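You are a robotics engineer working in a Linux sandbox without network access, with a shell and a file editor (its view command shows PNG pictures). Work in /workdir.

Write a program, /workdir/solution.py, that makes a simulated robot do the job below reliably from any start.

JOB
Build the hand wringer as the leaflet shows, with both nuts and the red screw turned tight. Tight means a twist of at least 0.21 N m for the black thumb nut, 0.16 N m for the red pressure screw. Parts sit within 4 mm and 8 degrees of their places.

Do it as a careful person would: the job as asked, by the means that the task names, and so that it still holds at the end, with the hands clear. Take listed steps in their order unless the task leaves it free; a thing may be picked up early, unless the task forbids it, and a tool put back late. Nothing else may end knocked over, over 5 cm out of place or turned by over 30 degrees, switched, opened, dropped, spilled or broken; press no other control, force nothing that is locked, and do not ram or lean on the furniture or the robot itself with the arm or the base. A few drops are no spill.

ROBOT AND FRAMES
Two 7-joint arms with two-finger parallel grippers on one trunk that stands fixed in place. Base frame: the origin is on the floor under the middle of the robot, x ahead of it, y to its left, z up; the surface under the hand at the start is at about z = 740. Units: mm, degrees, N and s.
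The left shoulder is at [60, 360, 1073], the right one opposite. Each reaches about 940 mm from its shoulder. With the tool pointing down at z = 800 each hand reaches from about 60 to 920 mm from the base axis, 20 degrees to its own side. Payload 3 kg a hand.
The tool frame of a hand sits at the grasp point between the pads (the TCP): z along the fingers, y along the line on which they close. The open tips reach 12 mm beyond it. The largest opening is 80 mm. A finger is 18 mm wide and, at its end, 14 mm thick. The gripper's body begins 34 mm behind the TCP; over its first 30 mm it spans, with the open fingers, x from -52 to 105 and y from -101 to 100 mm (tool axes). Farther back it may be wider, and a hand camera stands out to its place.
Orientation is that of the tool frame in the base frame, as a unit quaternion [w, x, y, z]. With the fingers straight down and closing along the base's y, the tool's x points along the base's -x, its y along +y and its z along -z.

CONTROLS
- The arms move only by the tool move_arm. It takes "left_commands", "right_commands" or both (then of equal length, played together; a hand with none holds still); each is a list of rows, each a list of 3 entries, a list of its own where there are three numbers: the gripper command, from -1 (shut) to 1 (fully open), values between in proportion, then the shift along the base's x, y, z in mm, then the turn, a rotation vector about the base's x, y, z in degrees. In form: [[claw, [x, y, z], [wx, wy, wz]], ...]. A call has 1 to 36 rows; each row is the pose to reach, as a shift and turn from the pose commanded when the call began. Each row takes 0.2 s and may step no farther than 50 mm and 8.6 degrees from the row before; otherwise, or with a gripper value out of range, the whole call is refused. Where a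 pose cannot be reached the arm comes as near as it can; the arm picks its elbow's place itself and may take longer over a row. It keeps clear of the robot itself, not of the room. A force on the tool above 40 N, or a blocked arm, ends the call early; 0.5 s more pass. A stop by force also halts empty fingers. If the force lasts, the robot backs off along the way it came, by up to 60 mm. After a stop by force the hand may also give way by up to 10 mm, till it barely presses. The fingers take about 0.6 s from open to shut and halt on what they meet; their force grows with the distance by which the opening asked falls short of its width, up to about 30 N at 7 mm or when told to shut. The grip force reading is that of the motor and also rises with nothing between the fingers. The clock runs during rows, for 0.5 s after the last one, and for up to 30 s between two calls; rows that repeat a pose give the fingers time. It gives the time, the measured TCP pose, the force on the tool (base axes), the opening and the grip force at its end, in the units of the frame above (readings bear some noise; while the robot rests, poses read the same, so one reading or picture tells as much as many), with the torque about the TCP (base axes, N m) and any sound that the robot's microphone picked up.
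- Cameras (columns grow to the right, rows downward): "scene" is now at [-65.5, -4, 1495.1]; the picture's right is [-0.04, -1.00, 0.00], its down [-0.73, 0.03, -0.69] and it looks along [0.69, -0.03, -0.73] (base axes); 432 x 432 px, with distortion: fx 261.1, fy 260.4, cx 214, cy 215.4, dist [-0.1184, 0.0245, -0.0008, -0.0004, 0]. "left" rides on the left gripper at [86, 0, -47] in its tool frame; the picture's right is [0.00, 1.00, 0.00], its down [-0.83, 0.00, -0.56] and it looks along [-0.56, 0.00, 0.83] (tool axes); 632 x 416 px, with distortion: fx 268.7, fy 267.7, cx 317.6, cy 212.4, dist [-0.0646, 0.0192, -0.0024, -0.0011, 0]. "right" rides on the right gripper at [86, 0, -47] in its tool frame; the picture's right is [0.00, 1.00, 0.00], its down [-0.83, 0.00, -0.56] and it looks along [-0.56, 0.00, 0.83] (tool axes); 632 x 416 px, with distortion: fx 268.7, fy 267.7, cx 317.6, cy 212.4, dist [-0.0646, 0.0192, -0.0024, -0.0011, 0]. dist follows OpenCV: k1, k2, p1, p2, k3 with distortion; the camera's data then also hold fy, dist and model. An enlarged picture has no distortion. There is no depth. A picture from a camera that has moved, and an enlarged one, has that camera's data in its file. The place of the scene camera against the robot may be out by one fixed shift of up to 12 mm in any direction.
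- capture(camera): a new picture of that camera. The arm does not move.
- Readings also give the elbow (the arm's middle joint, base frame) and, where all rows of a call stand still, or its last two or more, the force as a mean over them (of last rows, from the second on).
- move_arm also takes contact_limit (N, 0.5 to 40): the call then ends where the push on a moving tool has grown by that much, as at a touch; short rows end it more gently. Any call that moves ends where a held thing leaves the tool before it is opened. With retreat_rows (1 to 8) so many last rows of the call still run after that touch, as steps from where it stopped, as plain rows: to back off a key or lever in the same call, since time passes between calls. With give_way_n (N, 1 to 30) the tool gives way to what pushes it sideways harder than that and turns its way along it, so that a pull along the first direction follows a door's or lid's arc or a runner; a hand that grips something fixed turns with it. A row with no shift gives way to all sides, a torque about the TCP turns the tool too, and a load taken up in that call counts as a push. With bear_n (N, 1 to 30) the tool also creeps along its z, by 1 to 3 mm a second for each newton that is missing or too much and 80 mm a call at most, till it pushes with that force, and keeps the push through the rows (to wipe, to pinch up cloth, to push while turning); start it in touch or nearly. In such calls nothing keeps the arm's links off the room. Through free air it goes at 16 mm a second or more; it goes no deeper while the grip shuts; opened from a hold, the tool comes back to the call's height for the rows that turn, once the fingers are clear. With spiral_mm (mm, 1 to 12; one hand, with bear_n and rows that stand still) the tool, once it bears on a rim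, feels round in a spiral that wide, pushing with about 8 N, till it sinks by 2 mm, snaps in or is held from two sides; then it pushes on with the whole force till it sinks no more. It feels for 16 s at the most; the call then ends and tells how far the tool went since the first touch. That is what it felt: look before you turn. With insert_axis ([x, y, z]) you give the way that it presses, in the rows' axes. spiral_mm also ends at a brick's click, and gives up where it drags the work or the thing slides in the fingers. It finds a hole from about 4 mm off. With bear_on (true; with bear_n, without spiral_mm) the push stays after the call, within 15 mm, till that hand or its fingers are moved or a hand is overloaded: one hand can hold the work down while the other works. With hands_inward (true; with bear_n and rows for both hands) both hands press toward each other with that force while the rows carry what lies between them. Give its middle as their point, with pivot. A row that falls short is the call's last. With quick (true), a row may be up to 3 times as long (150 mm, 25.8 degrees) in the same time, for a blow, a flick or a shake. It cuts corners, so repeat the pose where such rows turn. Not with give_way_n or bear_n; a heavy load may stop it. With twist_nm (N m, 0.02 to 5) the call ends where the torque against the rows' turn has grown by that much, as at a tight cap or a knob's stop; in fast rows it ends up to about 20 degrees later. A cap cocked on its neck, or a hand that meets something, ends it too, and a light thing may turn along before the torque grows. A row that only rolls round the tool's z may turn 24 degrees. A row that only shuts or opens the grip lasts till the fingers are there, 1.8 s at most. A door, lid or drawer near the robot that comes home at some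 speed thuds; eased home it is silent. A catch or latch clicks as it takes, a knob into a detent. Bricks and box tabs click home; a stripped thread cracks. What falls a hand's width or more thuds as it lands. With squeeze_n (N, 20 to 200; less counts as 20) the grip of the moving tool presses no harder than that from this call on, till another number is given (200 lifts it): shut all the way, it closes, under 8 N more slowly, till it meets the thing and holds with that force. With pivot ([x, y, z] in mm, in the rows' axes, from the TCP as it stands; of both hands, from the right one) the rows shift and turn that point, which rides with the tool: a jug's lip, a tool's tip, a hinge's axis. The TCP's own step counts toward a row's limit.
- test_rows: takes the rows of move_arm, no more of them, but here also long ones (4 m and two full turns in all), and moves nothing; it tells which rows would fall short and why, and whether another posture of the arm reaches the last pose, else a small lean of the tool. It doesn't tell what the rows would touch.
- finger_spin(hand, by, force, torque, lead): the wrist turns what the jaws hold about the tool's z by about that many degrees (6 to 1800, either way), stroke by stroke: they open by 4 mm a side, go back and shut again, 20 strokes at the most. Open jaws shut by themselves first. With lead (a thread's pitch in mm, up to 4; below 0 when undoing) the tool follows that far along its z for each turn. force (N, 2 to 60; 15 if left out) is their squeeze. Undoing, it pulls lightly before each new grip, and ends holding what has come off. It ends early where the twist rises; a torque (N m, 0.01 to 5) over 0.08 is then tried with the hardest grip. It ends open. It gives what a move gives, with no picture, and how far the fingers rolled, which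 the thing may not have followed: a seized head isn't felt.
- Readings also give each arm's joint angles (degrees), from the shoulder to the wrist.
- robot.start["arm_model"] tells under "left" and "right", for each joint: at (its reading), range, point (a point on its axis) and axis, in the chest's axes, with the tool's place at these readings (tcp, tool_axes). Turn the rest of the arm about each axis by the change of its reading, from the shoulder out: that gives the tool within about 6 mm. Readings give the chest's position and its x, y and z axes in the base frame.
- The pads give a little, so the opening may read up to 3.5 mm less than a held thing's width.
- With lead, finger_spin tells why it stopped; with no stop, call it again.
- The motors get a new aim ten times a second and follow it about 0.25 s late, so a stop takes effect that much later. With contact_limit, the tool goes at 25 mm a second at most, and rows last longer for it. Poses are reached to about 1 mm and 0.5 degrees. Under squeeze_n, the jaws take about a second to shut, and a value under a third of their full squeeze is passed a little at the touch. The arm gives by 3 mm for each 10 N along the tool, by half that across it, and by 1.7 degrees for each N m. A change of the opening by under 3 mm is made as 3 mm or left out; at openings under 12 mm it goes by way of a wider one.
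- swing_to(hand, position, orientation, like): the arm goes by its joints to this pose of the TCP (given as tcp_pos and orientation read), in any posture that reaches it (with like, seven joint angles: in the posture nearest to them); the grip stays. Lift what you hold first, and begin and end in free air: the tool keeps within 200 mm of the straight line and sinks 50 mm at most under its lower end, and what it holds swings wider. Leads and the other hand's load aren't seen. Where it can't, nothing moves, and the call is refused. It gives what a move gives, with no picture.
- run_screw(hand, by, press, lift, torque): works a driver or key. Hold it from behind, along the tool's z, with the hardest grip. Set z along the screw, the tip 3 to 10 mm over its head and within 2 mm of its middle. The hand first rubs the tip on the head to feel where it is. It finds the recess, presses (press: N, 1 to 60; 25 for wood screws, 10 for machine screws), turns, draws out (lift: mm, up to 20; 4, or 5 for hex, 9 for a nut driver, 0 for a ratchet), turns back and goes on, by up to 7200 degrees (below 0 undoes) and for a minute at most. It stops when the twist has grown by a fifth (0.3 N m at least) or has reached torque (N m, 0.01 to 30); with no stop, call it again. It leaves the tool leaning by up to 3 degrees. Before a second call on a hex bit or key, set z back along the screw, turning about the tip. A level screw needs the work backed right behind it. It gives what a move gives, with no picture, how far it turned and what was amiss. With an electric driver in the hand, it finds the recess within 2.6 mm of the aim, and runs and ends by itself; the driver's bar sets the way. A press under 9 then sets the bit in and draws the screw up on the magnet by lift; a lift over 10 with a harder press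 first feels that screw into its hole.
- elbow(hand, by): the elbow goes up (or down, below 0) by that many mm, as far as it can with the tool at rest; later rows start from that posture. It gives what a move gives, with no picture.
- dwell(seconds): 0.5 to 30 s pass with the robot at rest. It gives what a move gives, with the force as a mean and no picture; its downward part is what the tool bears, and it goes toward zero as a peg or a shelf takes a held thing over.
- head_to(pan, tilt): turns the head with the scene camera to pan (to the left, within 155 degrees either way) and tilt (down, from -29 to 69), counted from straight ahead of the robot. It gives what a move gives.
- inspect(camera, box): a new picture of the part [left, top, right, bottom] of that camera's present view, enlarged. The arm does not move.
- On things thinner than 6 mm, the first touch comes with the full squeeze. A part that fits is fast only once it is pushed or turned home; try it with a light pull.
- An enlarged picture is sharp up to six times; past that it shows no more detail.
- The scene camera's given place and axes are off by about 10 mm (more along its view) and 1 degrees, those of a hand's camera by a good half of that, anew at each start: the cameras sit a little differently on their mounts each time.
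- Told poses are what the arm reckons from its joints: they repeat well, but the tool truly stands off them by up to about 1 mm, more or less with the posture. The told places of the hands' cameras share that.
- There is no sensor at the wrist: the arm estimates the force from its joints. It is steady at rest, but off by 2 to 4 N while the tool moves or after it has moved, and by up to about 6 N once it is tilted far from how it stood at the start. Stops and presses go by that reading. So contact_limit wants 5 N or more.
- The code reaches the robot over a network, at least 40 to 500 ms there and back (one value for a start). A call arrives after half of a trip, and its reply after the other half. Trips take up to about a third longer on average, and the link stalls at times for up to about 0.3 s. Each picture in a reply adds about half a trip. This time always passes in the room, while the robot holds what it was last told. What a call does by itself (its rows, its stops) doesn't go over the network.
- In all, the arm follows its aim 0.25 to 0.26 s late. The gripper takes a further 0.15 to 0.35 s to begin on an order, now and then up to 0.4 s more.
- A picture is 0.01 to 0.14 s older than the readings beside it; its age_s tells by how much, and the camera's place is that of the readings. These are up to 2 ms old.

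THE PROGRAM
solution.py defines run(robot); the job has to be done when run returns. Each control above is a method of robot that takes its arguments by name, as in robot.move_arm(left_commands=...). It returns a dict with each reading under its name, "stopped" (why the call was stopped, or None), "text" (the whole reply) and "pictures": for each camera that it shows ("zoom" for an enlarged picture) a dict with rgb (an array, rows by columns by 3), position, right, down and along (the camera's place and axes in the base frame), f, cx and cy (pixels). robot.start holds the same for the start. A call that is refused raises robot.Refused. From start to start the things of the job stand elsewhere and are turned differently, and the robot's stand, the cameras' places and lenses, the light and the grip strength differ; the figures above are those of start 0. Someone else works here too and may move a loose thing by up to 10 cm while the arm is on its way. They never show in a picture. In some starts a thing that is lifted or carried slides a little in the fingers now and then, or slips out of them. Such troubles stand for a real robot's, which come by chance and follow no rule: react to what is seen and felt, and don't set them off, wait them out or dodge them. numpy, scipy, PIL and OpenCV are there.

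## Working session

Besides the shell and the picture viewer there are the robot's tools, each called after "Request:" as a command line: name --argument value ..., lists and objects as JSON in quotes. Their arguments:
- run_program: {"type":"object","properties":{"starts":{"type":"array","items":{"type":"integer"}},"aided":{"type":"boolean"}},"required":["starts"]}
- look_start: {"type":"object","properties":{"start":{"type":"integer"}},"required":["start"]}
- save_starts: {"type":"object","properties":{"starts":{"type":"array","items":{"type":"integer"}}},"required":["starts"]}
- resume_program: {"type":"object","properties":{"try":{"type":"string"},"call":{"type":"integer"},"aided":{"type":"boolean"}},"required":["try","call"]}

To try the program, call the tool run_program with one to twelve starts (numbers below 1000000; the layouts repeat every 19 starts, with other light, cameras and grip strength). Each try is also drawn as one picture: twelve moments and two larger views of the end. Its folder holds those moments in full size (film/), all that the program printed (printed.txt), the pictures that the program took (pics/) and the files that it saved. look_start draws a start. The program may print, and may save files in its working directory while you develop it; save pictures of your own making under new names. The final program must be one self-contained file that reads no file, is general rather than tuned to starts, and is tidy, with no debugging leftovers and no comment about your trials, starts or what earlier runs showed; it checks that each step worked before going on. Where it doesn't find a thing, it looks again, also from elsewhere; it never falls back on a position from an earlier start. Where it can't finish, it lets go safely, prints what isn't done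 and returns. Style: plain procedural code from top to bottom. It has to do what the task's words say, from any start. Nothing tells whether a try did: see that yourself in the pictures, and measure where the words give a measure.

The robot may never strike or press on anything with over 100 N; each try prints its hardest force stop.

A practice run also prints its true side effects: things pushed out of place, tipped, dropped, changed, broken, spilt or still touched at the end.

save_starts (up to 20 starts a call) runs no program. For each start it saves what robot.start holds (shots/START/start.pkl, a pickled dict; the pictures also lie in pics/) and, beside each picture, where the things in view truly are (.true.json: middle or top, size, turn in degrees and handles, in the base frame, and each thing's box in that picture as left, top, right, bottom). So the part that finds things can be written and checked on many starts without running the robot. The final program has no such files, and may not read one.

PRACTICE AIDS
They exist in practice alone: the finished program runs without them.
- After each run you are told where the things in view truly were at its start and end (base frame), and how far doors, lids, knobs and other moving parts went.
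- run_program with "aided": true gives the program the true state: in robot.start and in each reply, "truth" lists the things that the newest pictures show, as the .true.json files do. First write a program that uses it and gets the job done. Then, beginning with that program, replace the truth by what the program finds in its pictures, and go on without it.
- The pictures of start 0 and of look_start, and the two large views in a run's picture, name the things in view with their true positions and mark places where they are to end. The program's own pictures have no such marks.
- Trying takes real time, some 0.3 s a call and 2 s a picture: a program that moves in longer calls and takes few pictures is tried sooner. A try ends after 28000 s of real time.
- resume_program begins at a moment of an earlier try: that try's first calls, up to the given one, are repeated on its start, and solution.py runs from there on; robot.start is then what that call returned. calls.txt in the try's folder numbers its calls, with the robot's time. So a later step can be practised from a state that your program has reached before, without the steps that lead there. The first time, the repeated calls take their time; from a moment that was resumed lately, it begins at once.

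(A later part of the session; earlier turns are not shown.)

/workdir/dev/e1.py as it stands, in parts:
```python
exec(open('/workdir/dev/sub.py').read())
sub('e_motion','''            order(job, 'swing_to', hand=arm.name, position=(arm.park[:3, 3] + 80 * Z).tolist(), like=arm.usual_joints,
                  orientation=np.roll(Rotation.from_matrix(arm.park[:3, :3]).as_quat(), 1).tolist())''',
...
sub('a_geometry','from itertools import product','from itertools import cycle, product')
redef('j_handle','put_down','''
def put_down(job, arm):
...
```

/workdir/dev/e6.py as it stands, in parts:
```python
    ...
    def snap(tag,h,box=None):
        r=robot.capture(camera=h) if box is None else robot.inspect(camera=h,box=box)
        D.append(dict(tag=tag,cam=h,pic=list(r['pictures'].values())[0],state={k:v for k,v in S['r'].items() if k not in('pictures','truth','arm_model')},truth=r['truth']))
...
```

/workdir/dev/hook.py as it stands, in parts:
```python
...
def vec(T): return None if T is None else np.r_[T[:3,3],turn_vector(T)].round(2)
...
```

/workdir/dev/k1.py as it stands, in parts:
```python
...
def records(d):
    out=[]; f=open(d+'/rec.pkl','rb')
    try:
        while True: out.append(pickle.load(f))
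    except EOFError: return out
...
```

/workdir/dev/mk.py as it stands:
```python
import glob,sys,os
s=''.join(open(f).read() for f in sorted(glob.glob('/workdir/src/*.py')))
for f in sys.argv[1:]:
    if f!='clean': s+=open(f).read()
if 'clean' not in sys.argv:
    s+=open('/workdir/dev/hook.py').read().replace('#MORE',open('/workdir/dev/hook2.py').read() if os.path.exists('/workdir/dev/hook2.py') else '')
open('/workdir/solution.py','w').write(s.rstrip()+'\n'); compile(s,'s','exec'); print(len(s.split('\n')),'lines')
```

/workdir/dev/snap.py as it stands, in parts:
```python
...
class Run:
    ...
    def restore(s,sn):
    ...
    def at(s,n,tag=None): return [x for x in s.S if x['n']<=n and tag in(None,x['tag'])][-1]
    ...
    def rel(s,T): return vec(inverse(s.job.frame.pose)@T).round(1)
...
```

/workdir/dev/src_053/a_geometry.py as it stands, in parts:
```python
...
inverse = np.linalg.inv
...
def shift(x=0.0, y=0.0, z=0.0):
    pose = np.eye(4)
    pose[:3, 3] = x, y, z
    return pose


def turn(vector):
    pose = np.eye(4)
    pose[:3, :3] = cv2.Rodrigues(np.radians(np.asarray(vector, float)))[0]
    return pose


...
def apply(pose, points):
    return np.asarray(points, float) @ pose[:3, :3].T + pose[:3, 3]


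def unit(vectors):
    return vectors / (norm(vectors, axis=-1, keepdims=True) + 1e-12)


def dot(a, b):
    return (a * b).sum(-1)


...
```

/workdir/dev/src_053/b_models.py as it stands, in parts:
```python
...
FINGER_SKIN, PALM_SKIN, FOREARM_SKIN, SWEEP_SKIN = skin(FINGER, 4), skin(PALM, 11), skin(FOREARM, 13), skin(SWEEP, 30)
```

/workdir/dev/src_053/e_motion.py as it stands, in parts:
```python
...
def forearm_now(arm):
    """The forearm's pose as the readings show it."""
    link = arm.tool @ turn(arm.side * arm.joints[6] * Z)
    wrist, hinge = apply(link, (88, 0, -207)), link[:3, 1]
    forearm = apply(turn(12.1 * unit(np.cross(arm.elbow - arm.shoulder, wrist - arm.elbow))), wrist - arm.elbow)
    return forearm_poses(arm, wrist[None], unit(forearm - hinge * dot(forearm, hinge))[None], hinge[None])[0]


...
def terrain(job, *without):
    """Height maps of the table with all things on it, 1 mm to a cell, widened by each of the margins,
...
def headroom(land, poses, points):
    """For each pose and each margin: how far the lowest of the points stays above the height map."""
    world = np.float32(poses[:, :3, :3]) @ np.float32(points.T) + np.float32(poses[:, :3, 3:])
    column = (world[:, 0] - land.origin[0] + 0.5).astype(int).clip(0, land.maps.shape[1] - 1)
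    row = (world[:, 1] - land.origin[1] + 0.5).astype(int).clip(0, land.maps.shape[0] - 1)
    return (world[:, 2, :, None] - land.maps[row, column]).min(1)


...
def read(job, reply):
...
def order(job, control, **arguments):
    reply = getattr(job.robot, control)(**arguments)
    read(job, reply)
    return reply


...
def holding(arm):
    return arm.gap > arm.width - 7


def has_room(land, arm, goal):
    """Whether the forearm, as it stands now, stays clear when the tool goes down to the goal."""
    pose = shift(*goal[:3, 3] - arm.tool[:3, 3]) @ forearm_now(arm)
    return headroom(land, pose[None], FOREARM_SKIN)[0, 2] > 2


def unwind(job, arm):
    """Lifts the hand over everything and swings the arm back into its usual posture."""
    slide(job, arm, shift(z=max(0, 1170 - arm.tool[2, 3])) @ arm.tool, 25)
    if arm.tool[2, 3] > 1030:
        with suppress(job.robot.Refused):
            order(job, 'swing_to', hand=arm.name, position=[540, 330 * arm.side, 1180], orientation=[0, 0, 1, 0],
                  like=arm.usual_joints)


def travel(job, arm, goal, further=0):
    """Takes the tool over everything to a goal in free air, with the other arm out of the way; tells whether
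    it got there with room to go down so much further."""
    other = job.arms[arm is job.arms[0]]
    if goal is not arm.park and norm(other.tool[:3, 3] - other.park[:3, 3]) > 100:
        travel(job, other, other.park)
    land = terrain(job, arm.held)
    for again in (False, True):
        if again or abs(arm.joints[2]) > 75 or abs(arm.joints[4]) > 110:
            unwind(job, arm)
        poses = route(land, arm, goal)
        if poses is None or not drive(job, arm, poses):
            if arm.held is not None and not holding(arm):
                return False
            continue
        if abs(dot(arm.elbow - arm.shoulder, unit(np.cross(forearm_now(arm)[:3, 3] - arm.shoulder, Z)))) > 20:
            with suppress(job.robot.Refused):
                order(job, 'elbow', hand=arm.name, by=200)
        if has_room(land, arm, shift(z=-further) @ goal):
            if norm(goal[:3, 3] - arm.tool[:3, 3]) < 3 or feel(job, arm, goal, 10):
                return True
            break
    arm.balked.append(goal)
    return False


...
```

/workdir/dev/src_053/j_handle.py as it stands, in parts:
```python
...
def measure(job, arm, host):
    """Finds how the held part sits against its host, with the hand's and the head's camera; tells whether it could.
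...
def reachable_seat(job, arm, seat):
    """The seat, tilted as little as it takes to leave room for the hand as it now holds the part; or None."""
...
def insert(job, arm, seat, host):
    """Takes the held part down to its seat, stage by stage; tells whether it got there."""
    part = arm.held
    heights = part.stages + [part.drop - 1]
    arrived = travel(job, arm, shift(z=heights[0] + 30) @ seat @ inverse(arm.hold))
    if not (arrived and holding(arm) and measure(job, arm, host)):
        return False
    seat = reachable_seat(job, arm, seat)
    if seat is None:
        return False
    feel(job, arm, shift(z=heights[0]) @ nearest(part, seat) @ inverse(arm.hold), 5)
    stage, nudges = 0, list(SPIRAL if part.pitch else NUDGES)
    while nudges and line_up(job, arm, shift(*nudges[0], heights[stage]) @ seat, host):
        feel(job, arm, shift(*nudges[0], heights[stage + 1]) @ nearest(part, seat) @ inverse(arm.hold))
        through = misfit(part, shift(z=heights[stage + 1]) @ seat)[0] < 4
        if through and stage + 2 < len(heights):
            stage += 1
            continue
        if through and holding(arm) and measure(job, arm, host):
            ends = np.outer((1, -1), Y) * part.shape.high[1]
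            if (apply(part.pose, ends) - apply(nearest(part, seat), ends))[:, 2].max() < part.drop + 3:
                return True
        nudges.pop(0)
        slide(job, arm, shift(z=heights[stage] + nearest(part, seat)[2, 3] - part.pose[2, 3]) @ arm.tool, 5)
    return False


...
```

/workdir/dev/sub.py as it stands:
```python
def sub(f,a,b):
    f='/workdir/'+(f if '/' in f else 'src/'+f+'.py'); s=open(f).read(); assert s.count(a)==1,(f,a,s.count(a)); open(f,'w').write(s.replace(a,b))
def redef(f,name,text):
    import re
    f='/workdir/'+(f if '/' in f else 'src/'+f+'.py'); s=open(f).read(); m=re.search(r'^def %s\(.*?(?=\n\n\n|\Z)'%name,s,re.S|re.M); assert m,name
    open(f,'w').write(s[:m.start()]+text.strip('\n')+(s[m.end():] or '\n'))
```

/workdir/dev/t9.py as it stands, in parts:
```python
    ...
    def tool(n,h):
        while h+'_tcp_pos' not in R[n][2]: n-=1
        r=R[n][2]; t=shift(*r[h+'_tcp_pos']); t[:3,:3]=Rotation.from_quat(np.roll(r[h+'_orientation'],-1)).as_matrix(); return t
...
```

```bash
cd /workdir && export OMP_NUM_THREADS=1 && cat > /tmp/t3.py <<'E'
exec(open('/workdir/dev/snap.py').read())
names=sorted(os.path.basename(x) for x in glob.glob('/workdir/runs/053_*')+glob.glob('/workdir/runs/04[3-6]_*') if os.path.exists(x+'/snaps.pkl'))
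for name in names:
    try: r=Run(name)
    except Exception as e: print(name,'x',e); continue
    sns=[s for s in r.S if s['tag']=='insert']
    if not sns: print(name,set(s['tag'] for s in r.S)); continue
    job,part,arm=r.restore(sns[0])
    # lowest pose near the frame middle in the first 250 calls
    best=None
    for i,rec in enumerate(r.R[:300]):
        if rec[0]=='move_arm':
            read(job,rec[2])
            for a in job.arms:
                q=r.rel(a.tool)
                if abs(q[0])<30 and abs(q[1])<40 and q[2]<45 and (best is None or q[2]<best[0]):
                    F=forearm_now(a); studs=apply(inverse(F)@job.frame.pose,[(-22.3,-127,222),(22.3,127,222),(-29.6,-121,195),(29.6,-121,195),(-29.6,121,195),(29.6,121,195)])
                    link=a.tool@turn(a.side*a.joints[6]*Z)
                    L=apply(inverse(link)@job.frame.pose,[(-22.3,-127,222),(22.3,127,222)])
                    k=0 if a.side<0 else 1
                    land=terrain(job,part)
                    best=(q[2],i,a.name,q,a.joints[4:],studs[k].round(),L[k].round(),headroom(land,F[None],FOREARM_SKIN)[0].round(),headroom(land,a.tool[None],PALM_SKIN)[0].round())
    if best: print(name,*best[1:])
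E
python3 /tmp/t3.py 2>&1 | cut -c1-260
```

```text
043_start454 set()
044_start454 {'grasp', 'everywhere', 'measure', 'look', 'onframe', 'plan'}
046_start460 {'measure', 'grasp', 'look', 'plan'}
046_start461 {'measure', 'grasp', 'look', 'plan'}
046_start462 {'measure', 'grasp', 'look', 'plan'}
046_start463 {'grasp', 'everywhere', 'measure', 'look', 'plan'}
046_start464 {'measure', 'grasp', 'look', 'plan'}
046_start465 {'grasp', 'everywhere', 'measure', 'look', 'onframe', 'plan'}
046_start466 {'measure', 'grasp', 'look', 'plan'}
046_start467 {'grasp', 'everywhere', 'measure', 'look', 'onframe', 'plan'}
046_start468 {'grasp', 'everywhere', 'measure', 'look', 'plan'}
046_start469 {'measure', 'grasp', 'look', 'plan'}
046_start473 {'measure', 'grasp', 'look', 'plan'}
046_start492 {'grasp', 'everywhere', 'measure', 'look', 'plan'}
053_start501 {'grasp', 'everywhere', 'measure', 'look', 'plan'}
053_start502 {'measure', 'grasp', 'look', 'plan'}
053_start503 {'grasp', 'everywhere', 'measure', 'look', 'plan'}
053_start504 {'grasp', 'everywhere', 'measure', 'look', 'plan'}
053_start512 {'grasp', 'everywhere', 'measure', 'look', 'plan'}
053_start513 {'measure', 'grasp', 'look', 'plan'}
053_start514 {'grasp', 'everywhere', 'measure', 'look', 'plan'}
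053_start515 {'grasp', 'everywhere', 'measure', 'look', 'plan'}
053_start516 {'measure', 'grasp', 'look', 'plan'}
053_start517 {'measure', 'grasp', 'look', 'plan'}
053_start518 {'grasp', 'everywhere', 'measure', 'look', 'plan'}
053_start519 {'grasp', 'everywhere', 'measure', 'look', 'plan'}
```

```bash
cd /workdir && export OMP_NUM_THREADS=1 && sed -i "s/s\['tag'\]=='insert'/s['tag']=='measure'/" /tmp/t3.py && python3 /tmp/t3.py 2>&1 | cut -c1-260
```

```text
043_start454 set()
046_start460 73 right [   0.2   -0.6   34.1  121.7 -121.4   12.3] [-14.1  38.9 -45.4] [-11. -99.  61.] [ 128.  -99. -160.] [133. 133. 133. 133. 133.] [53. 53. 53. 53. 53.]
046_start461 78 right [  -1.    15.2   34.9 -126.4  127.5    0.8] [ -0.8  27.8 -49.7] [ -8. -94.  24.] [ 106.  -94. -189.] [138. 130. 124. 107.  97.] [58. 58. 58. 58. 58.]
046_start462 62 right [  -0.8   -1.6   31.2 -126.9  126.9   -0.2] [  2.8  35.6 -58.9] [-16. -96.   3.] [  81.  -96. -192.] [139. 139. 132. 105.  87.] [  54.   54.   54. -119. -146.]
046_start463 67 right [  -0.7   -0.2   36.3 -127.6  126.5    1.7] [ -6.4  35.4 -47.9] [ -8. -75.  22.] [ 101.  -75. -188.] [107. 106.  98.  -5. -34.] [  59.   59.   59.  -85. -141.]
046_start464 77 right [  -0.6   28.2   30.8 -126.8  127.2    0.5] [ -1.4  36.6 -42. ] [ 12. -87.  41.] [ 128.  -87. -193.] [130. 126. 123. 116. 105.] [54. 54. 54. 54. 54.]
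046_start465 107 left [  0.2 -12.7  32.1 126.9 126.3   4.7] [-15.   28.  -46.2] [ -24. -126.   -2.] [  78.  126. -185.] [134. 128. 123. 102.  96.] [52. 52. 51. 51. 51.]
046_start466 75 right [  -1.5    0.8   35.1  128.  -126.4   -0.3] [ -3.3  29.2 -56.9] [-17. -94.  10.] [  89.  -94. -187.] [145. 122. 116. 109.  93.] [  58.   58.   58.   58. -141.]
046_start467 146 left [  -0.4   -0.    38.  -121.1 -121.1  -14. ] [-19.1  40.5 -41.6] [ -30. -127.  -49.] [ 106.  127. -152.] [136. 136. 136. 136. 136.] [56. 56. 56. 56. 55.]
046_start468 76 right [  -1.1    0.3   34.   127.7 -126.2   -0.9] [ -6.9  25.1 -51.7] [-13. -84.  17.] [  98.  -84. -188.] [105. 102. 100.  94.  79.] [  57.   57.   56.   56. -142.]
046_start469 74 right [  -0.6   -1.2   34.6 -127.2  127.2    0.6] [ 15.3  25.1 -66.7] [ -25. -106.   -8.] [  70. -106. -188.] [147. 146. 145. 145. 145.] [  58.   58.   58. -115. -142.]
046_start473 72 right [   0.4   -4.    31.2 -126.9  126.1    0.8] [ 10.   45.5 -62.1] [-19. -95.   1.] [  75.  -95. -193.] [141. 140. 140. 102.  84.] [  54.   54.   54. -120. -147.]
046_start492 110 right [  -0.9   -0.6   32.9  126.  -127.2    0.9] [-14.4  49.5 -47.8] [ -2. -82.  25.] [ 103.  -82. -186.] [105. 105. 101.  98.  -7.] [  56.   56.   56.   56. -141.]
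053_start501 76 right [  -0.7   -0.4   31.5 -126.6  127.2   -0.8] [-14.4  35.3 -41.4] [ -2. -70.  25.] [ 107.  -70. -191.] [103. 103. -10. -37. -39.] [  54.   54.   54.   54. -145.]
053_start502 74 right [  -0.    29.9   30.6 -127.   127.2   -0.5] [  0.2  37.1 -42.8] [ 13. -92.  42.] [ 129.  -92. -191.] [138. 137. 130. 119. 109.] [53. 53. 53. 53. 53.]
053_start503 75 right [  -1.1   -1.3   29.9 -128.   126.5   -0.4] [ -9.5  35.5 -45.5] [ -3. -74.  22.] [ 104.  -74. -192.] [102. 102.  99. -12. -39.] [  53.   53.   53.   53. -146.]
053_start504 76 right [  -1.8   -0.7   31.5 -126.4  126.7    0.5] [  4.7  27.  -61.8] [ -19. -100.   -5.] [  75. -100. -193.] [141. 141. 141. 140. 100.] [  54.   54.   54. -114. -146.]
053_start512 74 right [  -0.8   -3.7   31.6 -126.8  127.2    0.1] [  1.   34.5 -51.6] [-11. -83.  12.] [  92.  -83. -191.] [95. 93. 91. 89. 17.] [  55.   55.   55. -118. -145.]
053_start513 74 right [   0.2   29.2   31.2 -126.6  126.8    1. ] [-13.5  28.8 -40.7] [  9. -83.  43.] [ 130.  -83. -194.] [136. 132. 128. 118.  25.] [54. 54. 54. 54. 54.]
053_start514 80 right [   0.5   26.4   30.4 -126.9  126.6    0. ] [  7.4  28.  -54.9] [  -4. -112.   21.] [ 105. -112. -193.] [138. 138. 138. 138. 138.] [53. 53. 53. 53. 53.]
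053_start515 133 right [  -0.2   -0.1   31.3 -126.5  127.5    1.1] [-34.2  28.4 -32. ] [  1. -47.  33.] [ 117.  -47. -192.] [-35. -35. -36. -38. -41.] [  54.   54.   54.   54. -146.]
053_start516 66 right [  -0.7   -0.8   34.7 -127.3  126.6   -0. ] [ 12.7  37.1 -65.3] [ -25. -105.   -2.] [  72. -105. -188.] [145. 144. 144. 144. 143.] [  57.   57.   57.   57. -142.]
053_start517 72 right [   0.3   -3.8   34.5  121.9 -121.3   13. ] [ -4.1  37.6 -52. ] [ -22. -112.   49.] [ 114. -112. -160.] [129. 129. 129. 129. 129.] [53. 53. 53. 53. 52.]
053_start518 77 right [  -1.1   16.    35.3 -127.8  126.6    0.4] [ 12.1  28.9 -59.2] [ -15. -110.   13.] [  92. -110. -187.] [145. 145. 145. 145. 145.] [58. 58. 58. 58. 58.]
053_start519 71 right [   0.3    1.3   34.8 -127.9  126.5    0.8] [  8.9  37.6 -63.3] [ -20. -102.    5.] [  79. -102. -188.] [147. 146. 146. 145. 110.] [  58.   58.   58.   58. -142.]
```

```bash
cd /workdir && export OMP_NUM_THREADS=1 && python3 - <<'E'
import sys
sys.path.insert(0,'dev')
from sub import sub
sub('e_motion',"""        if abs(dot(arm.elbow - arm.shoulder, unit(np.cross(forearm_now(arm)[:3, 3] - arm.shoulder, Z)))) > 20:
            with suppress(job.robot.Refused):
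                order(job, 'elbow', hand=arm.name, by=200)
        if has_room(""","""        raise_elbow(job, arm)
        if has_room(""")
sub('e_motion',"""def unwind(job, arm):""","""def raise_elbow(job, arm):
    \"\"\"Brings the elbow back up if it has strayed to one side.\"\"\"
    if abs(dot(arm.elbow - arm.shoulder, unit(np.cross(forearm_now(arm)[:3, 3] - arm.shoulder, Z)))) > 20:
        with suppress(job.robot.Refused):
            order(job, 'elbow', hand=arm.name, by=200)


def unwind(job, arm):""")
sub('j_handle',"""    arrived = travel(job, arm, shift(z=heights[0] + 30) @ seat @ inverse(arm.hold))
    if not (arrived and holding(arm) and measure(job, arm, host)):
        return False
    seat = reachable_seat(job, arm, seat)
    if seat is None:
        return False
""","""    if not (travel(job, arm, shift(z=heights[0] + 30) @ seat @ inverse(arm.hold)) and holding(arm)):
        return False
    if not has_room(terrain(job, part), arm, shift(z=heights[-1]) @ seat @ inverse(arm.hold)):
        raise_elbow(job, arm)
    seat = reachable_seat(job, arm, seat) if measure(job, arm, host) else None
    if seat is None:
        return False
""")
E
python3 dev/res.py 053_start515 108 plan 1
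```

```text
2062 lines
snapshot at 107 None
```

Request:
resume_program --try "053_start515" --call 107

```text
start 515: the program ran to its end; ended at 275 s after 36 calls; force stops 1, the hardest at 49 N; side effects: none; picture: runs/054_start515/film.png
truly, at the start (base frame, mm): drip gutter middle [425.0, -485.0, 761.0], turned 0.0 degrees; crank roller middle [344.0, -72.0, 765.0], turned -90.0 degrees; plain roller middle [425.0, 176.0, 770.0], turned 0.0 degrees; bearing block middle [600.0, 350.0, 764.0], turned -90.0 degrees; red spring middle [600.0, 230.0, 761.0], turned -90.0 degrees; apron board middle [420.0, 265.0, 759.0], turned 0.0 degrees; bearing block middle [600.0, 290.0, 764.0], turned -90.0 degrees; red spring middle [600.0, 175.0, 761.0], turned -90.0 degrees; apron board middle [420.0, 347.0, 759.0], turned 0.0 degrees; black pressure beam middle [425.0, -310.0, 761.0], turned 0.0 degrees; green top bar middle [425.0, -392.0, 766.0], turned 0.0 degrees; black thumb nut middle [600.0, -330.0, 756.0], turned -90.0 degrees; black thumb nut middle [615.0, -423.0, 756.0], turned -128.0 degrees; red pressure screw middle [595.0, -480.0, 784.0], turned -90.0 degrees; wringer frame middle [515.0, -50.0, 860.0], turned -90.0 degrees; screw holder middle [595.0, -480.0, 769.0], turned -90.0 degrees
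truly, at the end (base frame, mm): drip gutter middle [514.0, -50.0, 772.0], turned -90.0 degrees; crank roller middle [344.0, -72.0, 765.0], turned -90.0 degrees; plain roller middle [425.0, 176.0, 770.0], turned 0.0 degrees; bearing block middle [600.0, 350.0, 764.0], turned -90.0 degrees; red spring middle [600.0, 230.0, 761.0], turned -90.0 degrees; apron board middle [420.0, 265.0, 759.0], turned 0.0 degrees; bearing block middle [600.0, 290.0, 764.0], turned -90.0 degrees; red spring middle [600.0, 175.0, 761.0], turned -90.0 degrees; apron board middle [420.0, 347.0, 759.0], turned 0.0 degrees; black pressure beam middle [425.0, -310.0, 761.0], turned 0.0 degrees; green top bar middle [425.0, -392.0, 766.0], turned 0.0 degrees; black thumb nut middle [600.0, -330.0, 756.0], turned -90.0 degrees; black thumb nut middle [615.0, -423.0, 756.0], turned -128.0 degrees; red pressure screw middle [595.0, -480.0, 784.0], turned -90.0 degrees; wringer frame middle [515.0, -50.0, 860.0], turned -90.0 degrees; blue work board middle [450.0, -70.0, 747.0], turned -90.0 degrees
3, in hang_crank
    if not find_crank(job, roller):
           ~~~~~~~~~~^^^^^^^^^^^^^
  File "solution.py", line 2000, in f
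    t=_time.process_time(); r=g(*a,**k); _J['dt']=round(_time.process_time()-t,1); after(r,*a,**k); return r
                              ~^^^^^^^^
  File "solution.py", line 1337, in find_crank
    seat, others, pictures = job.frame.pose @ roller.seat, known(job, roller), []
                             ~~~~~~~~~~~~~~~^~~~~~~~~~~~~
ValueError: matmul: Input operand 1 does not have enough dimensions (has 0, gufunc core with signature (n?,k),(k,m?)->(n?,m?) requires 1)
```

```bash
cd /workdir && dev/F 054_start515 | cut -c1-200 | head -30; cat runs/054_start515/calls.txt | tail -38 | tr '\n' ';'; python3 dev/res.py 053_start512 886 plan 9
```

```text
 224.4 #6 look drip gutter True [-90. -434.7 -1.5 -1.3 -1.2 -89.9] 0.88 1.2
 224.4 #6 plan drip gutter right 2.3 w 56 70 pick [-90. -434. 22.5 -0.1 -2.6 -179.9] put [0. 0. 35.2 0. -0. 90.] 0.2
 233.8 #10 grasp True 55.8 [-91.8 -435.4 -1.5 -1.3 -1.2 -90.1] 0.96
 252.9 #18 measure True [0.6 -1.6 58.3 -0.5 -0.3 -0.] in [-0.2 1.2 23.9 0.7 -0. 90.1] 0.85 0.3
 255.6 #21 measure True [0.2 -0.1 28.3 -0. -0.2 0.1] in [-0.1 1.6 23.9 0.7 -0.1 90.] 0.83 0.3
 256.7 #24 measure True [0.2 -0.1 28.2 -0. -0.1 0.1] in [-0.3 1.7 23.7 0.7 -0.1 89.9] 0.84 0.3
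 258.9 #27 measure True [-0.3 0.2 10.6 0.5 0.2 -0.] in [-0.1 1.4 23.3 0.3 0.4 89.9] 0.89 0.4
 258.9 #27 insert True 55.8
 274.8 #36 look drip gutter True [-0. 1. 12.3 0. -1.6 -0.3] 0.77 1.4
 274.8 #36 DONE drip gutter [1.2 1.6]
 274.8 #36 Traceback (most recent call last):
 File "solution.py", line 2055, in run
 try: _run(_Rec(robot))
 ~~~~^^^^^^^^^^^^^
 File "solution.py", line 1941, in run
 hanging = hang_crank(job, 6.5)
 File "solution.py", line 2000, in f
 t=_time.process_time(); r=g(*a,**k); _J['dt']=round(_time.process_time()-t,1); after(r,*a,**k); return r
 ~^^^^^^^^
 File "solution.py", line 1913, in hang_crank
 if not find_crank(job, roller):
 ~~~~~~~~~~^^^^^^^^^^^^^
 File "solution.py", line 2000, in f
 t=_time.process_time(); r=g(*a,**k); _J['dt']=round(_time.process_time()-t,1); after(r,*a,**k); return r
 ~^^^^^^^^
 File "solution.py", line 1337, in find_crank
 seat, others, pictures = job.frame.pose @ roller.seat, known(job, roller), []
 ~~~~~~~~~~~~~~~^~~~~~~~~~~~~
ValueError: matmul: Input operand 1 does not have enough dimensions (has 0, gufunc core with signature (n?,k),(k,m?)->(n?,m?) requires 1)

106 215.9 s move_arm;107 216.0 s inspect;108 217.3 s dwell;109 217.4 s inspect;110 219.5 s move_arm;111 219.6 s inspect;112 224.4 s move_arm;113 224.5 s inspect;114 227.5 s move_arm;115 227.5 s inspect;116 232.2 s move_arm;117 233.8 s move_arm;118 236.6 s move_arm;119 241.6 s move_arm;120 243.8 s move_arm;121 244.7 s elbow;122 251.3 s move_arm;123 252.9 s elbow;124 253.0 s inspect;125 253.1 s inspect;126 255.6 s move_arm;127 255.6 s inspect;128 255.7 s inspect;129 256.7 s move_arm;130 256.8 s inspect;131 256.9 s inspect;132 258.9 s move_arm;133 259.0 s inspect;134 259.1 s inspect;135 260.5 s move_arm;136 262.4 s move_arm;137 262.5 s inspect;138 265.9 s move_arm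;139 266.0 s inspect;140 271.1 s move_arm;141 271.9 s elbow;142 274.8 s move_arm;143 274.8 s inspect;2062 lines
snapshot at 886 None
```

Request:
resume_program --try "053_start512" --call 886

```text
start 512: the program ran to its end; ended at 2260 s after 158 calls; force stops 0; side effects: none; picture: runs/055_start512/film.png
truly, at the start (base frame, mm): drip gutter middle [475.0, -385.0, 761.0], turned 0.0 degrees; crank roller middle [394.0, 28.0, 765.0], turned -90.0 degrees; plain roller middle [475.0, 276.0, 770.0], turned 0.0 degrees; bearing block middle [671.0, 468.0, 764.0], turned 43.0 degrees; red spring middle [650.0, 330.0, 761.0], turned -90.0 degrees; apron board middle [470.0, 365.0, 759.0], turned 0.0 degrees; bearing block middle [650.0, 390.0, 764.0], turned -90.0 degrees; red spring middle [650.0, 275.0, 761.0], turned -90.0 degrees; apron board middle [470.0, 447.0, 759.0], turned 0.0 degrees; black pressure beam middle [409.0, -214.0, 761.0], turned 177.0 degrees; green top bar middle [475.0, -292.0, 766.0], turned 0.0 degrees; black thumb nut middle [650.0, -230.0, 756.0], turned -90.0 degrees; black thumb nut middle [648.0, -181.0, 756.0], turned -28.0 degrees; red pressure screw middle [639.0, -424.0, 773.0], turned 90.0 degrees; wringer frame middle [565.0, 50.0, 860.0], turned -90.0 degrees; blue work board middle [500.0, 30.0, 747.0], turned -90.0 degrees
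truly, at the end (base frame, mm): drip gutter middle [564.0, 50.0, 772.0], turned 90.0 degrees; crank roller middle [565.0, 12.0, 805.0], turned -90.0 degrees; plain roller middle [566.0, 50.0, 869.0], turned 90.0 degrees; bearing block middle [566.0, 178.0, 889.0], turned -90.0 degrees; red spring middle [565.0, -78.0, 906.0], turned -89.0 degrees; apron board middle [503.0, 50.0, 838.0], turned -90.0 degrees; bearing block middle [565.0, -78.0, 889.0], turned -90.0 degrees; red spring middle [566.0, 178.0, 907.0], turned 164.0 degrees; apron board middle [626.0, 49.0, 838.0], turned -90.0 degrees; black pressure beam middle [564.0, 50.0, 925.0], turned -90.0 degrees; green top bar middle [564.0, 50.0, 956.0], turned 90.0 degrees; black thumb nut middle [588.0, 178.0, 968.0], turned 160.0 degrees; black thumb nut middle [542.0, -78.0, 968.0], turned 159.0 degrees; red pressure screw middle [564.0, 50.0, 964.0], turned -49.0 degrees; screw holder middle [645.0, -378.0, 769.0], turned -90.0 degrees
LEANT 20
LEANT 21
The wringer is built.
```

```bash
cd /workdir; dev/F 055_start512 | cut -c1-200 | head -60
```

```text
1805.2 #6 look pressure screw True [-80.9 -347.4 64.1 34.9 176.5 -0.1] 0.92 1.6
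1805.2 #6 plan pressure screw None 2.1
1805.2 #6 plan pressure screw None 2.9
1805.2 #6 plan pressure screw right 35.9 w 39 53 pick [-76.8 -352.7 18.7 23.4 47.5 -48.7] put [-117.2 -287.5 27.6 35.9 -20.8 115.7] 10.1
1839.6 #12 grasp True 38.6 [-80.9 -347.6 64.1 34.6 176.5 -0.1] 0.99
1862.4 #19 measure True [-92.6 -271.1 68.8 98.1 54.6 -87.4] in [-9.8 0.4 47.1 -0.8 -131.2 2.2] 0.36 1.5
1865.7 #20 LEANT move_arm ['the right wrist leant on something, up to 18 N']
1865.7 #20 move_arm right [448.1, -263.0, 811.7] F [1.6, -0.4, -1.3] o 38.6 r4 arm was blocked (hand on something outside)
1870.9 #21 LEANT move_arm ['the right wrist leant on something, up to 13 N']
1884.2 #25 TRAVEL FAILED right [466.49 -248.89 820.56 -2.16 120.72 0.61] [466.8 -247.4 841.4 -1.53 121.07 0.56]
1891.4 #27 swing_to right [16.3, -14.9, -11.3, 118.5, -2.9, 76.0, 6.1] 
1899.4 #30 TRAVEL FAILED right [466.49 -248.89 820.56 -2.16 120.72 0.61] [466.5 -247.8 841.2 -1.81 121.17 0.14]
1906.7 #32 swing_to right [16.6, -15.0, -11.6, 118.6, -3.3, 76.0, 6.3] 
1914.6 #35 TRAVEL FAILED right [466.49 -248.89 820.56 -2.16 120.72 0.61] [466.5 -247.7 841.1 -1.81 121.07 0.56]
1921.9 #37 swing_to right [16.4, -15.0, -11.3, 118.7, -3.2, 76.0, 6.0] 
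1929.8 #40 TRAVEL FAILED right [466.49 -248.89 820.56 -2.16 120.72 0.61] [466.4 -248.7 840.3 -2.23 121.01 0.42]
1937.2 #42 swing_to right [16.5, -14.9, -11.5, 118.4, -2.9, 76.1, 6.1] 
1945.2 #45 TRAVEL FAILED right [466.49 -248.89 820.56 -2.16 120.72 0.61] [466.3 -247.9 840.6 -2.36 121.16 0.]
1949.5 #48 put down
1956.1 #51 swing_to right [17.0, -14.9, -11.9, 118.5, -3.2, 76.2, 6.2] 
1972.7 #58 look pressure screw False [-140.7 -297.5 61. -0.1 72.8 -0.8] -0.12 5.4
2010.5 #76 stock 11.9 [('pressure ', [-146.0, -298.0, 4.0]), ('screw hol', [79.0, -429.0, 1.0])]
2030.2 #80 look pressure screw True [-146.4 -299.3 4.1 17.5 70.6 27.6] 0.76 1.5
2030.2 #80 plan pressure screw right 4.8 w 39 53 pick [-92.1 -297.4 23.4 -0.8 41.9 1.8] put [1.5 -0.8 248.1 42.7 -5.8 159.8] 3.9
2049.3 #85 grasp True 38.6 [-146.5 -299.4 4.1 17.4 70.6 27.7] 0.58
2061.7 #91 measure True [0.2 -0.8 253.6 2.7 1.1 165.4] in [0.6 0.5 57.9 -1.4 -28.2 0.3] 0.85 1.2
2065.5 #94 measure True [0.4 -0.7 223.7 -0.3 0.1 165.1] in [1. 0.6 57.8 -1.2 -28.1 0.3] 0.79 0.3
2066.8 #97 measure True [0.3 -0. 223.4 -0.1 -0.7 165.] in [0.9 0.6 57.8 -1.2 -28.1 0.3] 0.81 0.3
2070.4 #98 move_arm right [565.0, 49.5, 997.9] F [2.0, 1.0, 1.1] o 38.6 r12 touch
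2070.4 #100 measure True [1. -0.3 191.3 -0.2 0.1 165.] in [0.6 0.8 58.1 -1.3 -28. 0.3] 0.56 1.3
2070.4 #100 insert True 38.6
2085.4 #108 look pressure screw True [0.1 -0.3 190.8 0.1 -0.2 -169.1] 0.83 3.3
2101.9 #114 grasp True 38.9 [-1.1 -0.6 190.8 0.1 -0.2 -169.] 0.77
2145.6 #115 finger_spin right [564.1, 50.0, 996.6] F [0.2, 0.1, 0.6] o 59.2 720.0 
2164.3 #129 borne -0.01 -0.02 -127.3 997.9
2216.1 #130 finger_spin right [564.2, 49.7, 994.1] F [-0.6, 1.2, 1.4] o 58.9 675.0 the twist at the wrist rose to the torque asked for
2224.2 #136 borne 0.32 -0.04 -126.7 994.1
2229.5 #141 borne 0.3 -0.02 -126.6 994.1
2232.8 #143 tighten True
2243.3 #151 look pressure screw True [0.1 0.3 182.5 0.1 -0.2 -168.7] 0.85 3.1
2243.3 #151 DONE pressure screw [0.4 0.1]
2253.9 #156 find crank True [0.2 -1.1 78.1 -0.2 -1.5 -0.1] 3.0
2253.9 #156 crank -1.5 frame [564.53 50.7 0.02]
2260.4 #158 end cpu 64.449884699
```

View /workdir/runs/055_start512/film.png

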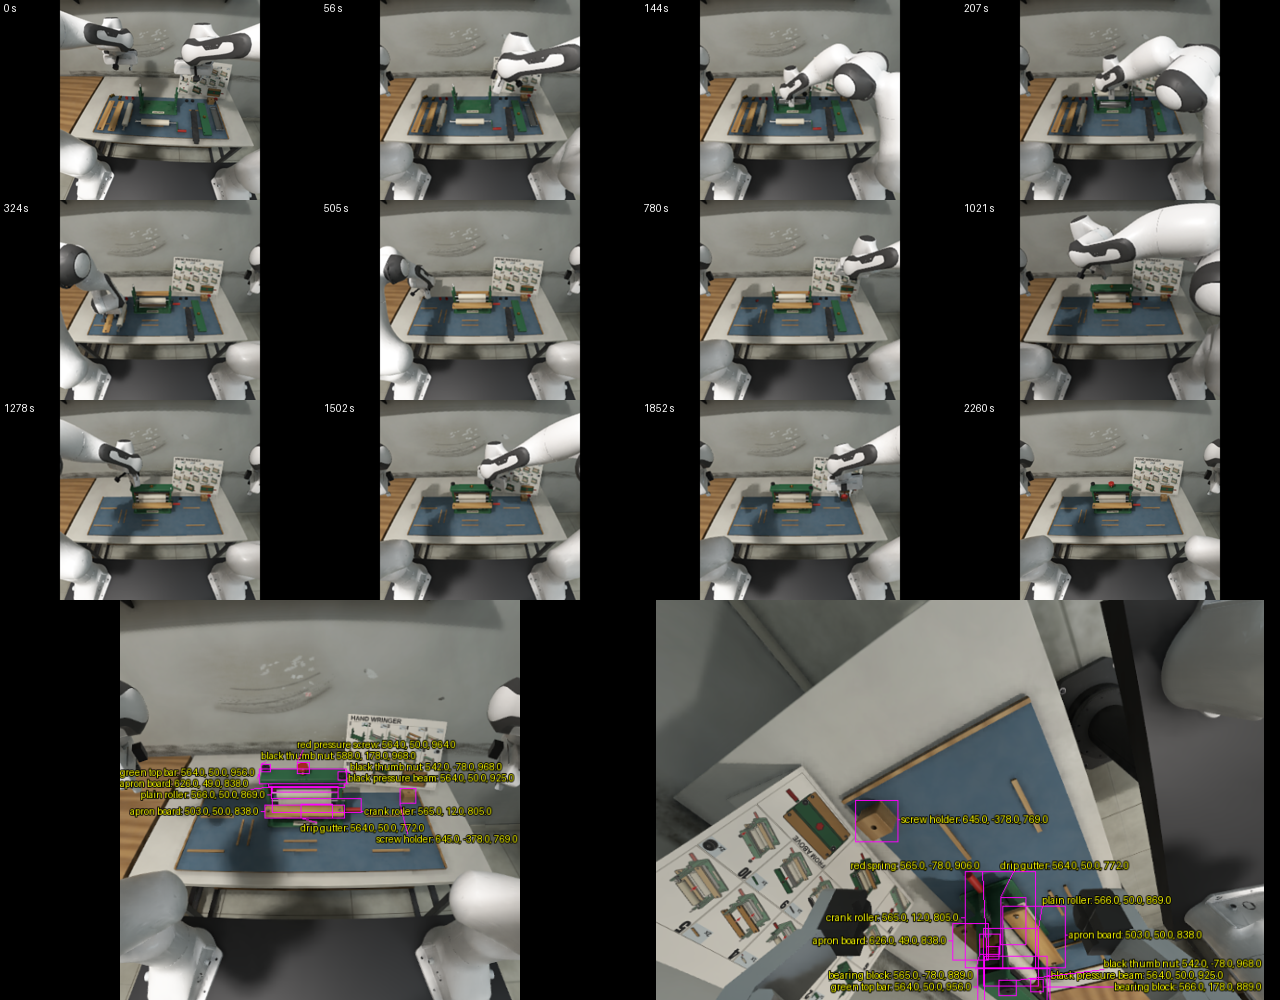

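```bash
cd /workdir && export OMP_NUM_THREADS=1 && cat > /tmp/t2.py <<'E'
exec(open('/workdir/dev/snap.py').read())
r0=Run('053_start512'); sn=r0.at(886,'plan'); job,part,arm=r0.restore(sn)
R=records('/workdir/runs/055_start512')
land=terrain(job,part)
print('leaflet',r0.rel(job.leaflet.pose),'frame',vec(job.frame.pose).round(1))
for i in range(6,52):
    rec=R[i]
    if rec[0]!='inspect':
        d=rec[2]; read(job,d); arm=job.arms[1]
        F=forearm_now(arm)
        print(i,rec[0],r0.rel(arm.tool)[:3],arm.tool[:3,2].round(2),d.get('right_joint angles'),'wrist',r0.rel(F)[:3],headroom(land,F[None],FOREARM_SKIN)[0].round()[[0,-1]],headroom(land,arm.tool[None],PALM_SKIN)[0].round()[[0,-1]],d.get('stopped'))
print(R[20][2]['text'])
E
python3 /tmp/t2.py | cut -c1-240
```

```text
leaflet [ 162.3 -364.5   -9.    -0.     0.    -8. ] frame [564.5  50.7 748.5   0.1   0.1   0. ]
7 move_arm [ -59.8 -351.5  139.4] [-0.39  0.38 -0.83] [3.7, 13.8, -4.2, 129.3, 25.9, 65.0, -64.3] wrist [ -52.9 -413.   355.6] [288. 288.] [112.  87.] None
8 move_arm [ -79.5 -354.7  123.8] [-0.51  0.59 -0.63] [4.9, 21.9, -11.5, 124.3, 36.3, 80.5, 16.6] wrist [ -31.6 -457.9  317.8] [243. 243.] [111. 109.] None
9 move_arm [ -78.3 -353.8   73.4] [-0.51  0.59 -0.62] [4.5, 28.6, -10.3, 122.9, 38.2, 76.5, 13.4] wrist [ -27.3 -453.8  268.3] [195. 193.] [60. 56.] None
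11 move_arm [ -76.9 -353.2   19.5] [-0.5   0.59 -0.63] [5.3, 36.2, -10.4, 120.3, 41.1, 72.6, 10.3] wrist [ -23.8 -447.9  216.5] [145. 136.] [7. 2.] None
12 move_arm [ -76.8 -353.1   19.5] [-0.5   0.59 -0.63] [5.3, 36.2, -10.4, 120.3, 41.1, 72.6, 10.4] wrist [ -23.8 -448.   216.4] [145. 136.] [7. 2.] None
13 move_arm [ -79.4 -354.3   74.1] [-0.5   0.59 -0.63] [5.7, 28.3, -11.5, 123.4, 38.7, 76.2, 13.6] wrist [ -29.5 -452.9  270. ] [197. 197.] [61. 61.] None
14 move_arm [ -90.8 -342.7  240.4] [-0.47  0.31 -0.83] [8.1, 1.0, -7.1, 129.0, 18.9, 79.9, -43.7] wrist [ -70.3 -402.5  456.3] [389. 389.] [212. 212.] None
15 move_arm [-106.8 -323.4  240.6] [-0.36 -0.2  -0.91] [15.5, -4.0, -0.6, 133.6, -6.0, 74.0, -146.3] wrist [-110.3 -305.   464.7] [398. 398.] [237. 237.] None
16 move_arm [-118.2 -311.9  215.4] [-0.29 -0.49 -0.82] [20.3, 0.0, 3.0, 134.5, -20.5, 75.7, -206.3] wrist [-124.9 -246.3  430.5] [344. 344.] [191. 164.] None
17 move_arm [-117.6 -312.    73.1] [-0.28 -0.49 -0.82] [22.5, 17.8, -0.6, 136.3, -24.7, 56.8, -198.7] wrist [-118.4 -254.8  290.7] [211. 211.] [49. 22.] None
20 move_arm [-116.6 -313.6   63.5] [-0.32 -0.57 -0.76] [24.1, 22.2, -0.7, 132.3, -26.6, 62.4, -197.1] wrist [-105.3 -237.7  275. ] [194. 194.] [ -6. -23.] stopped in row 4 (right hand): the arm was blocked (hand on something outside); the c
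21 move_arm [-111.4 -307.8  264. ] [ 0.06 -0.42 -0.91] [19.0, -16.0, 4.6, 145.5, -26.6, 60.3, -132.5] wrist [-193.4 -271.2  470.3] [371. 371.] [251. 251.] None
22 move_arm [-102.9 -302.6  263.9] [ 0.67 -0.11 -0.74] [-21.1, -32.9, 35.8, 169.9, -33.3, -2.2, -4.1] wrist [-285.5 -349.7  386.4] [274. 274.] [222. 216.] None
23 move_arm [ -98.4 -299.8  101.6] [ 0.86  0.03 -0.51] [-42.6, -98.5, 123.7, 156.8, 163.7, 35.2, -47.5] wrist [-308.8 -241.2  155.3] [86. 86.] [32. 26.] None
24 elbow [ -98.4 -299.7  101.6] [ 0.86  0.03 -0.51] [-42.6, -98.5, 123.7, 156.8, 163.7, 35.1, -47.6] wrist [-308.8 -241.   155.4] [86. 86.] [32. 26.] None
25 move_arm [ -98.  -297.9   93.3] [ 0.86  0.02 -0.52] [-43.2, -98.3, 124.3, 155.8, 163.6, 34.3, -47.2] wrist [-307.7 -237.8  148.2] [79. 79.] [24. 18.] None
26 move_arm [ -99.  -298.2  422.5] [ 0.86  0.02 -0.52] [-39.7, -79.2, 58.5, 159.7, 90.4, 38.6, -40.4] wrist [-312.1 -245.7  471.6] [399. 399.] [354. 348.] None
27 swing_to [ -25.1 -379.9  431.9] [ 0.  0. -1.] [16.3, -14.9, -11.3, 118.5, -2.9, 76.0, 6.1] wrist [-113.  -389.1  638.8] [583. 583.] [460. 460.] None
28 move_arm [ -98.8 -299.   101.5] [ 0.86  0.02 -0.51] [-43.4, -97.2, 123.1, 156.6, 163.9, 34.5, -49.6] wrist [-308.1 -237.9  156.8] [88. 88.] [32. 26.] None
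29 elbow [ -98.9 -299.   101.5] [ 0.86  0.02 -0.51] [-43.4, -97.2, 123.0, 156.6, 163.9, 34.5, -49.6] wrist [-308.2 -237.9  156.8] [88. 88.] [32. 26.] None
30 move_arm [ -98.3 -298.3   93.1] [ 0.86  0.01 -0.52] [-42.9, -98.6, 124.6, 155.7, 163.3, 34.2, -46.8] wrist [-308.1 -238.3  147.5] [79. 79.] [24. 18.] None
31 move_arm [ -99.4 -298.9  421.4] [ 0.86  0.01 -0.52] [-39.7, -79.5, 58.7, 159.9, 90.4, 38.6, -40.6] wrist [-312.4 -245.9  470.3] [396. 396.] [352. 346.] None
32 swing_to [ -25.5 -379.8  432.6] [ 0. -0. -1.] [16.6, -15.0, -11.6, 118.6, -3.3, 76.0, 6.3] wrist [-114.2 -388.2  639.2] [582. 582.] [460. 460.] None
33 move_arm [ -98.3 -300.   100.8] [ 0.86  0.03 -0.52] [-43.2, -97.7, 123.3, 156.9, 163.5, 35.4, -48.5] wrist [-308.  -241.   156.8] [88. 88.] [32. 26.] None
34 elbow [ -98.4 -299.9  100.8] [ 0.86  0.03 -0.52] [-43.2, -97.7, 123.2, 156.9, 163.5, 35.4, -48.5] wrist [-308.1 -240.9  156.8] [88. 88.] [32. 26.] None
35 move_arm [ -98.3 -298.2   93. ] [ 0.86  0.02 -0.52] [-42.9, -98.6, 124.6, 155.8, 163.7, 34.4, -46.9] wrist [-308.3 -239.   147.5] [79. 79.] [24. 18.] None
36 move_arm [ -99.  -298.2  421.5] [ 0.86  0.02 -0.52] [-39.9, -79.8, 58.8, 159.9, 91.0, 39.0, -40.7] wrist [-312.1 -246.   470.8] [395. 395.] [353. 347.] None
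37 swing_to [ -25.8 -379.4  432.3] [ 0. -0. -1.] [16.4, -15.0, -11.3, 118.7, -3.2, 76.0, 6.0] wrist [-114.5 -388.2  638.8] [582. 582.] [460. 460.] None
38 move_arm [ -97.5 -300.2  101.7] [ 0.86  0.03 -0.51] [-43.5, -97.5, 123.0, 156.8, 163.6, 35.4, -48.8] wrist [-306.9 -240.2  157.7] [89. 89.] [32. 26.] None
39 elbow [ -97.5 -300.1  101.7] [ 0.86  0.03 -0.51] [-43.5, -97.5, 123.0, 156.8, 163.6, 35.4, -48.9] wrist [-306.9 -240.   157.8] [89. 89.] [32. 26.] None
40 move_arm [ -98.4 -299.2   92.2] [ 0.86  0.02 -0.52] [-42.9, -98.7, 124.8, 155.9, 164.4, 34.6, -47.7] wrist [-308.3 -239.8  147. ] [78. 78.] [23. 17.] None
41 move_arm [ -99.3 -298.7  422.7] [ 0.86  0.02 -0.52] [-40.0, -79.8, 58.5, 159.8, 90.5, 39.2, -40.4] wrist [-312.4 -246.2  471.8] [395. 395.] [354. 348.] None
42 swing_to [ -25.  -380.   432.5] [ 0.  0. -1.] [16.5, -14.9, -11.5, 118.4, -2.9, 76.1, 6.1] wrist [-112.9 -389.2  639.4] [583. 583.] [460. 460.] None
43 move_arm [ -98.7 -299.3  100.6] [ 0.86  0.02 -0.51] [-43.2, -97.5, 123.3, 156.6, 163.8, 34.6, -48.9] wrist [-308.3 -239.   155.4] [86. 86.] [31. 25.] None
44 elbow [ -98.7 -299.3  100.6] [ 0.86  0.02 -0.51] [-43.2, -97.5, 123.3, 156.6, 163.8, 34.6, -48.9] wrist [-308.2 -238.6  155.4] [86. 86.] [31. 25.] None
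45 move_arm [ -98.5 -298.4   92.5] [ 0.86  0.02 -0.52] [-42.8, -98.8, 124.7, 155.8, 163.6, 34.4, -47.2] wrist [-308.5 -238.9  147. ] [78. 78.] [23. 17.] None
46 move_arm [ -98.6 -297.2   84.3] [ 0.85  0.01 -0.53] [-43.3, -98.6, 125.3, 154.7, 163.6, 33.6, -46.8] wrist [-307.8 -236.6  140.4] [72. 72.] [16. 10.] None
47 move_arm [ -98.5 -297.1   84.3] [ 0.85  0.01 -0.53] [-43.3, -98.6, 125.3, 154.7, 163.6, 33.6, -46.8] wrist [-307.7 -236.5  140.4] [72. 72.] [16. 10.] None
48 move_arm [ -98.9 -296.   138.7] [ 0.85  0.01 -0.53] [-46.9, -86.5, 113.0, 158.5, 157.3, 32.3, -58.5] wrist [-300.8 -224.2  206.8] [137. 137.] [71. 65.] None
50 move_arm [ -99.4 -296.2  422.8] [ 0.85  0.01 -0.53] [-38.7, -77.9, 58.2, 159.5, 88.0, 37.2, -39.3] wrist [-312.3 -243.9  472.8] [405. 405.] [355. 349.] None
51 swing_to [ -25.6 -379.8  432. ] [-0.  0. -1.] [17.0, -14.9, -11.9, 118.5, -3.2, 76.2, 6.2] wrist [-113.  -388.9  639.1] [583. 583.] [460. 460.] None
time_s: 1865.7
left_tcp_pos: [399.8, 480.2, 1100.8]
left_orientation: [0.001, 0.501, 0.865, 0.002]
left_contact_force: [1.9, 0.3, -0.9]
left_moment: [-0.14, 0.08, -0.03]
left_opening: 79.5
left_grip_force: 0.1
left_joint angles: [-21.9, -35.1, 2.1, 147.8, 1.2, 67.1, -80.8]
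left_elbow: [-45.1, 313.8, 1379.0]
right_tcp_pos: [448.1, -263.0, 811.7]
right_orientation: [0.178, 0.809, 0.474, -0.3]
right_contact_force: [1.6, -0.4, -1.3]
right_moment: [-0.19, 0.49, -0.04]
right_opening: 38.6
right_grip_force: 29.9
right_joint angles: [24.1, 22.2, -0.7, 132.3, -26.6, 62.4, -197.1]
right_elbow: [239.3, -280.9, 1334.0]
right joints allow a turn about the tool's z of: [360.0, -10.0]
the right wrist leant on something, up to 18 N
chest position: [-0.2, -0.2, 1072.9]
chest axes: [[1.0, 0.0, 0.0004], [0.0, 1.0, 0.0003], [-0.0004, -0.0003, 1.0]]
head pan, tilt: [0.0, 47.1]
stops so far: 1
stopped in row 4 (right hand): the arm was blocked (hand on something outside); the commanded pose is now the measured one
```

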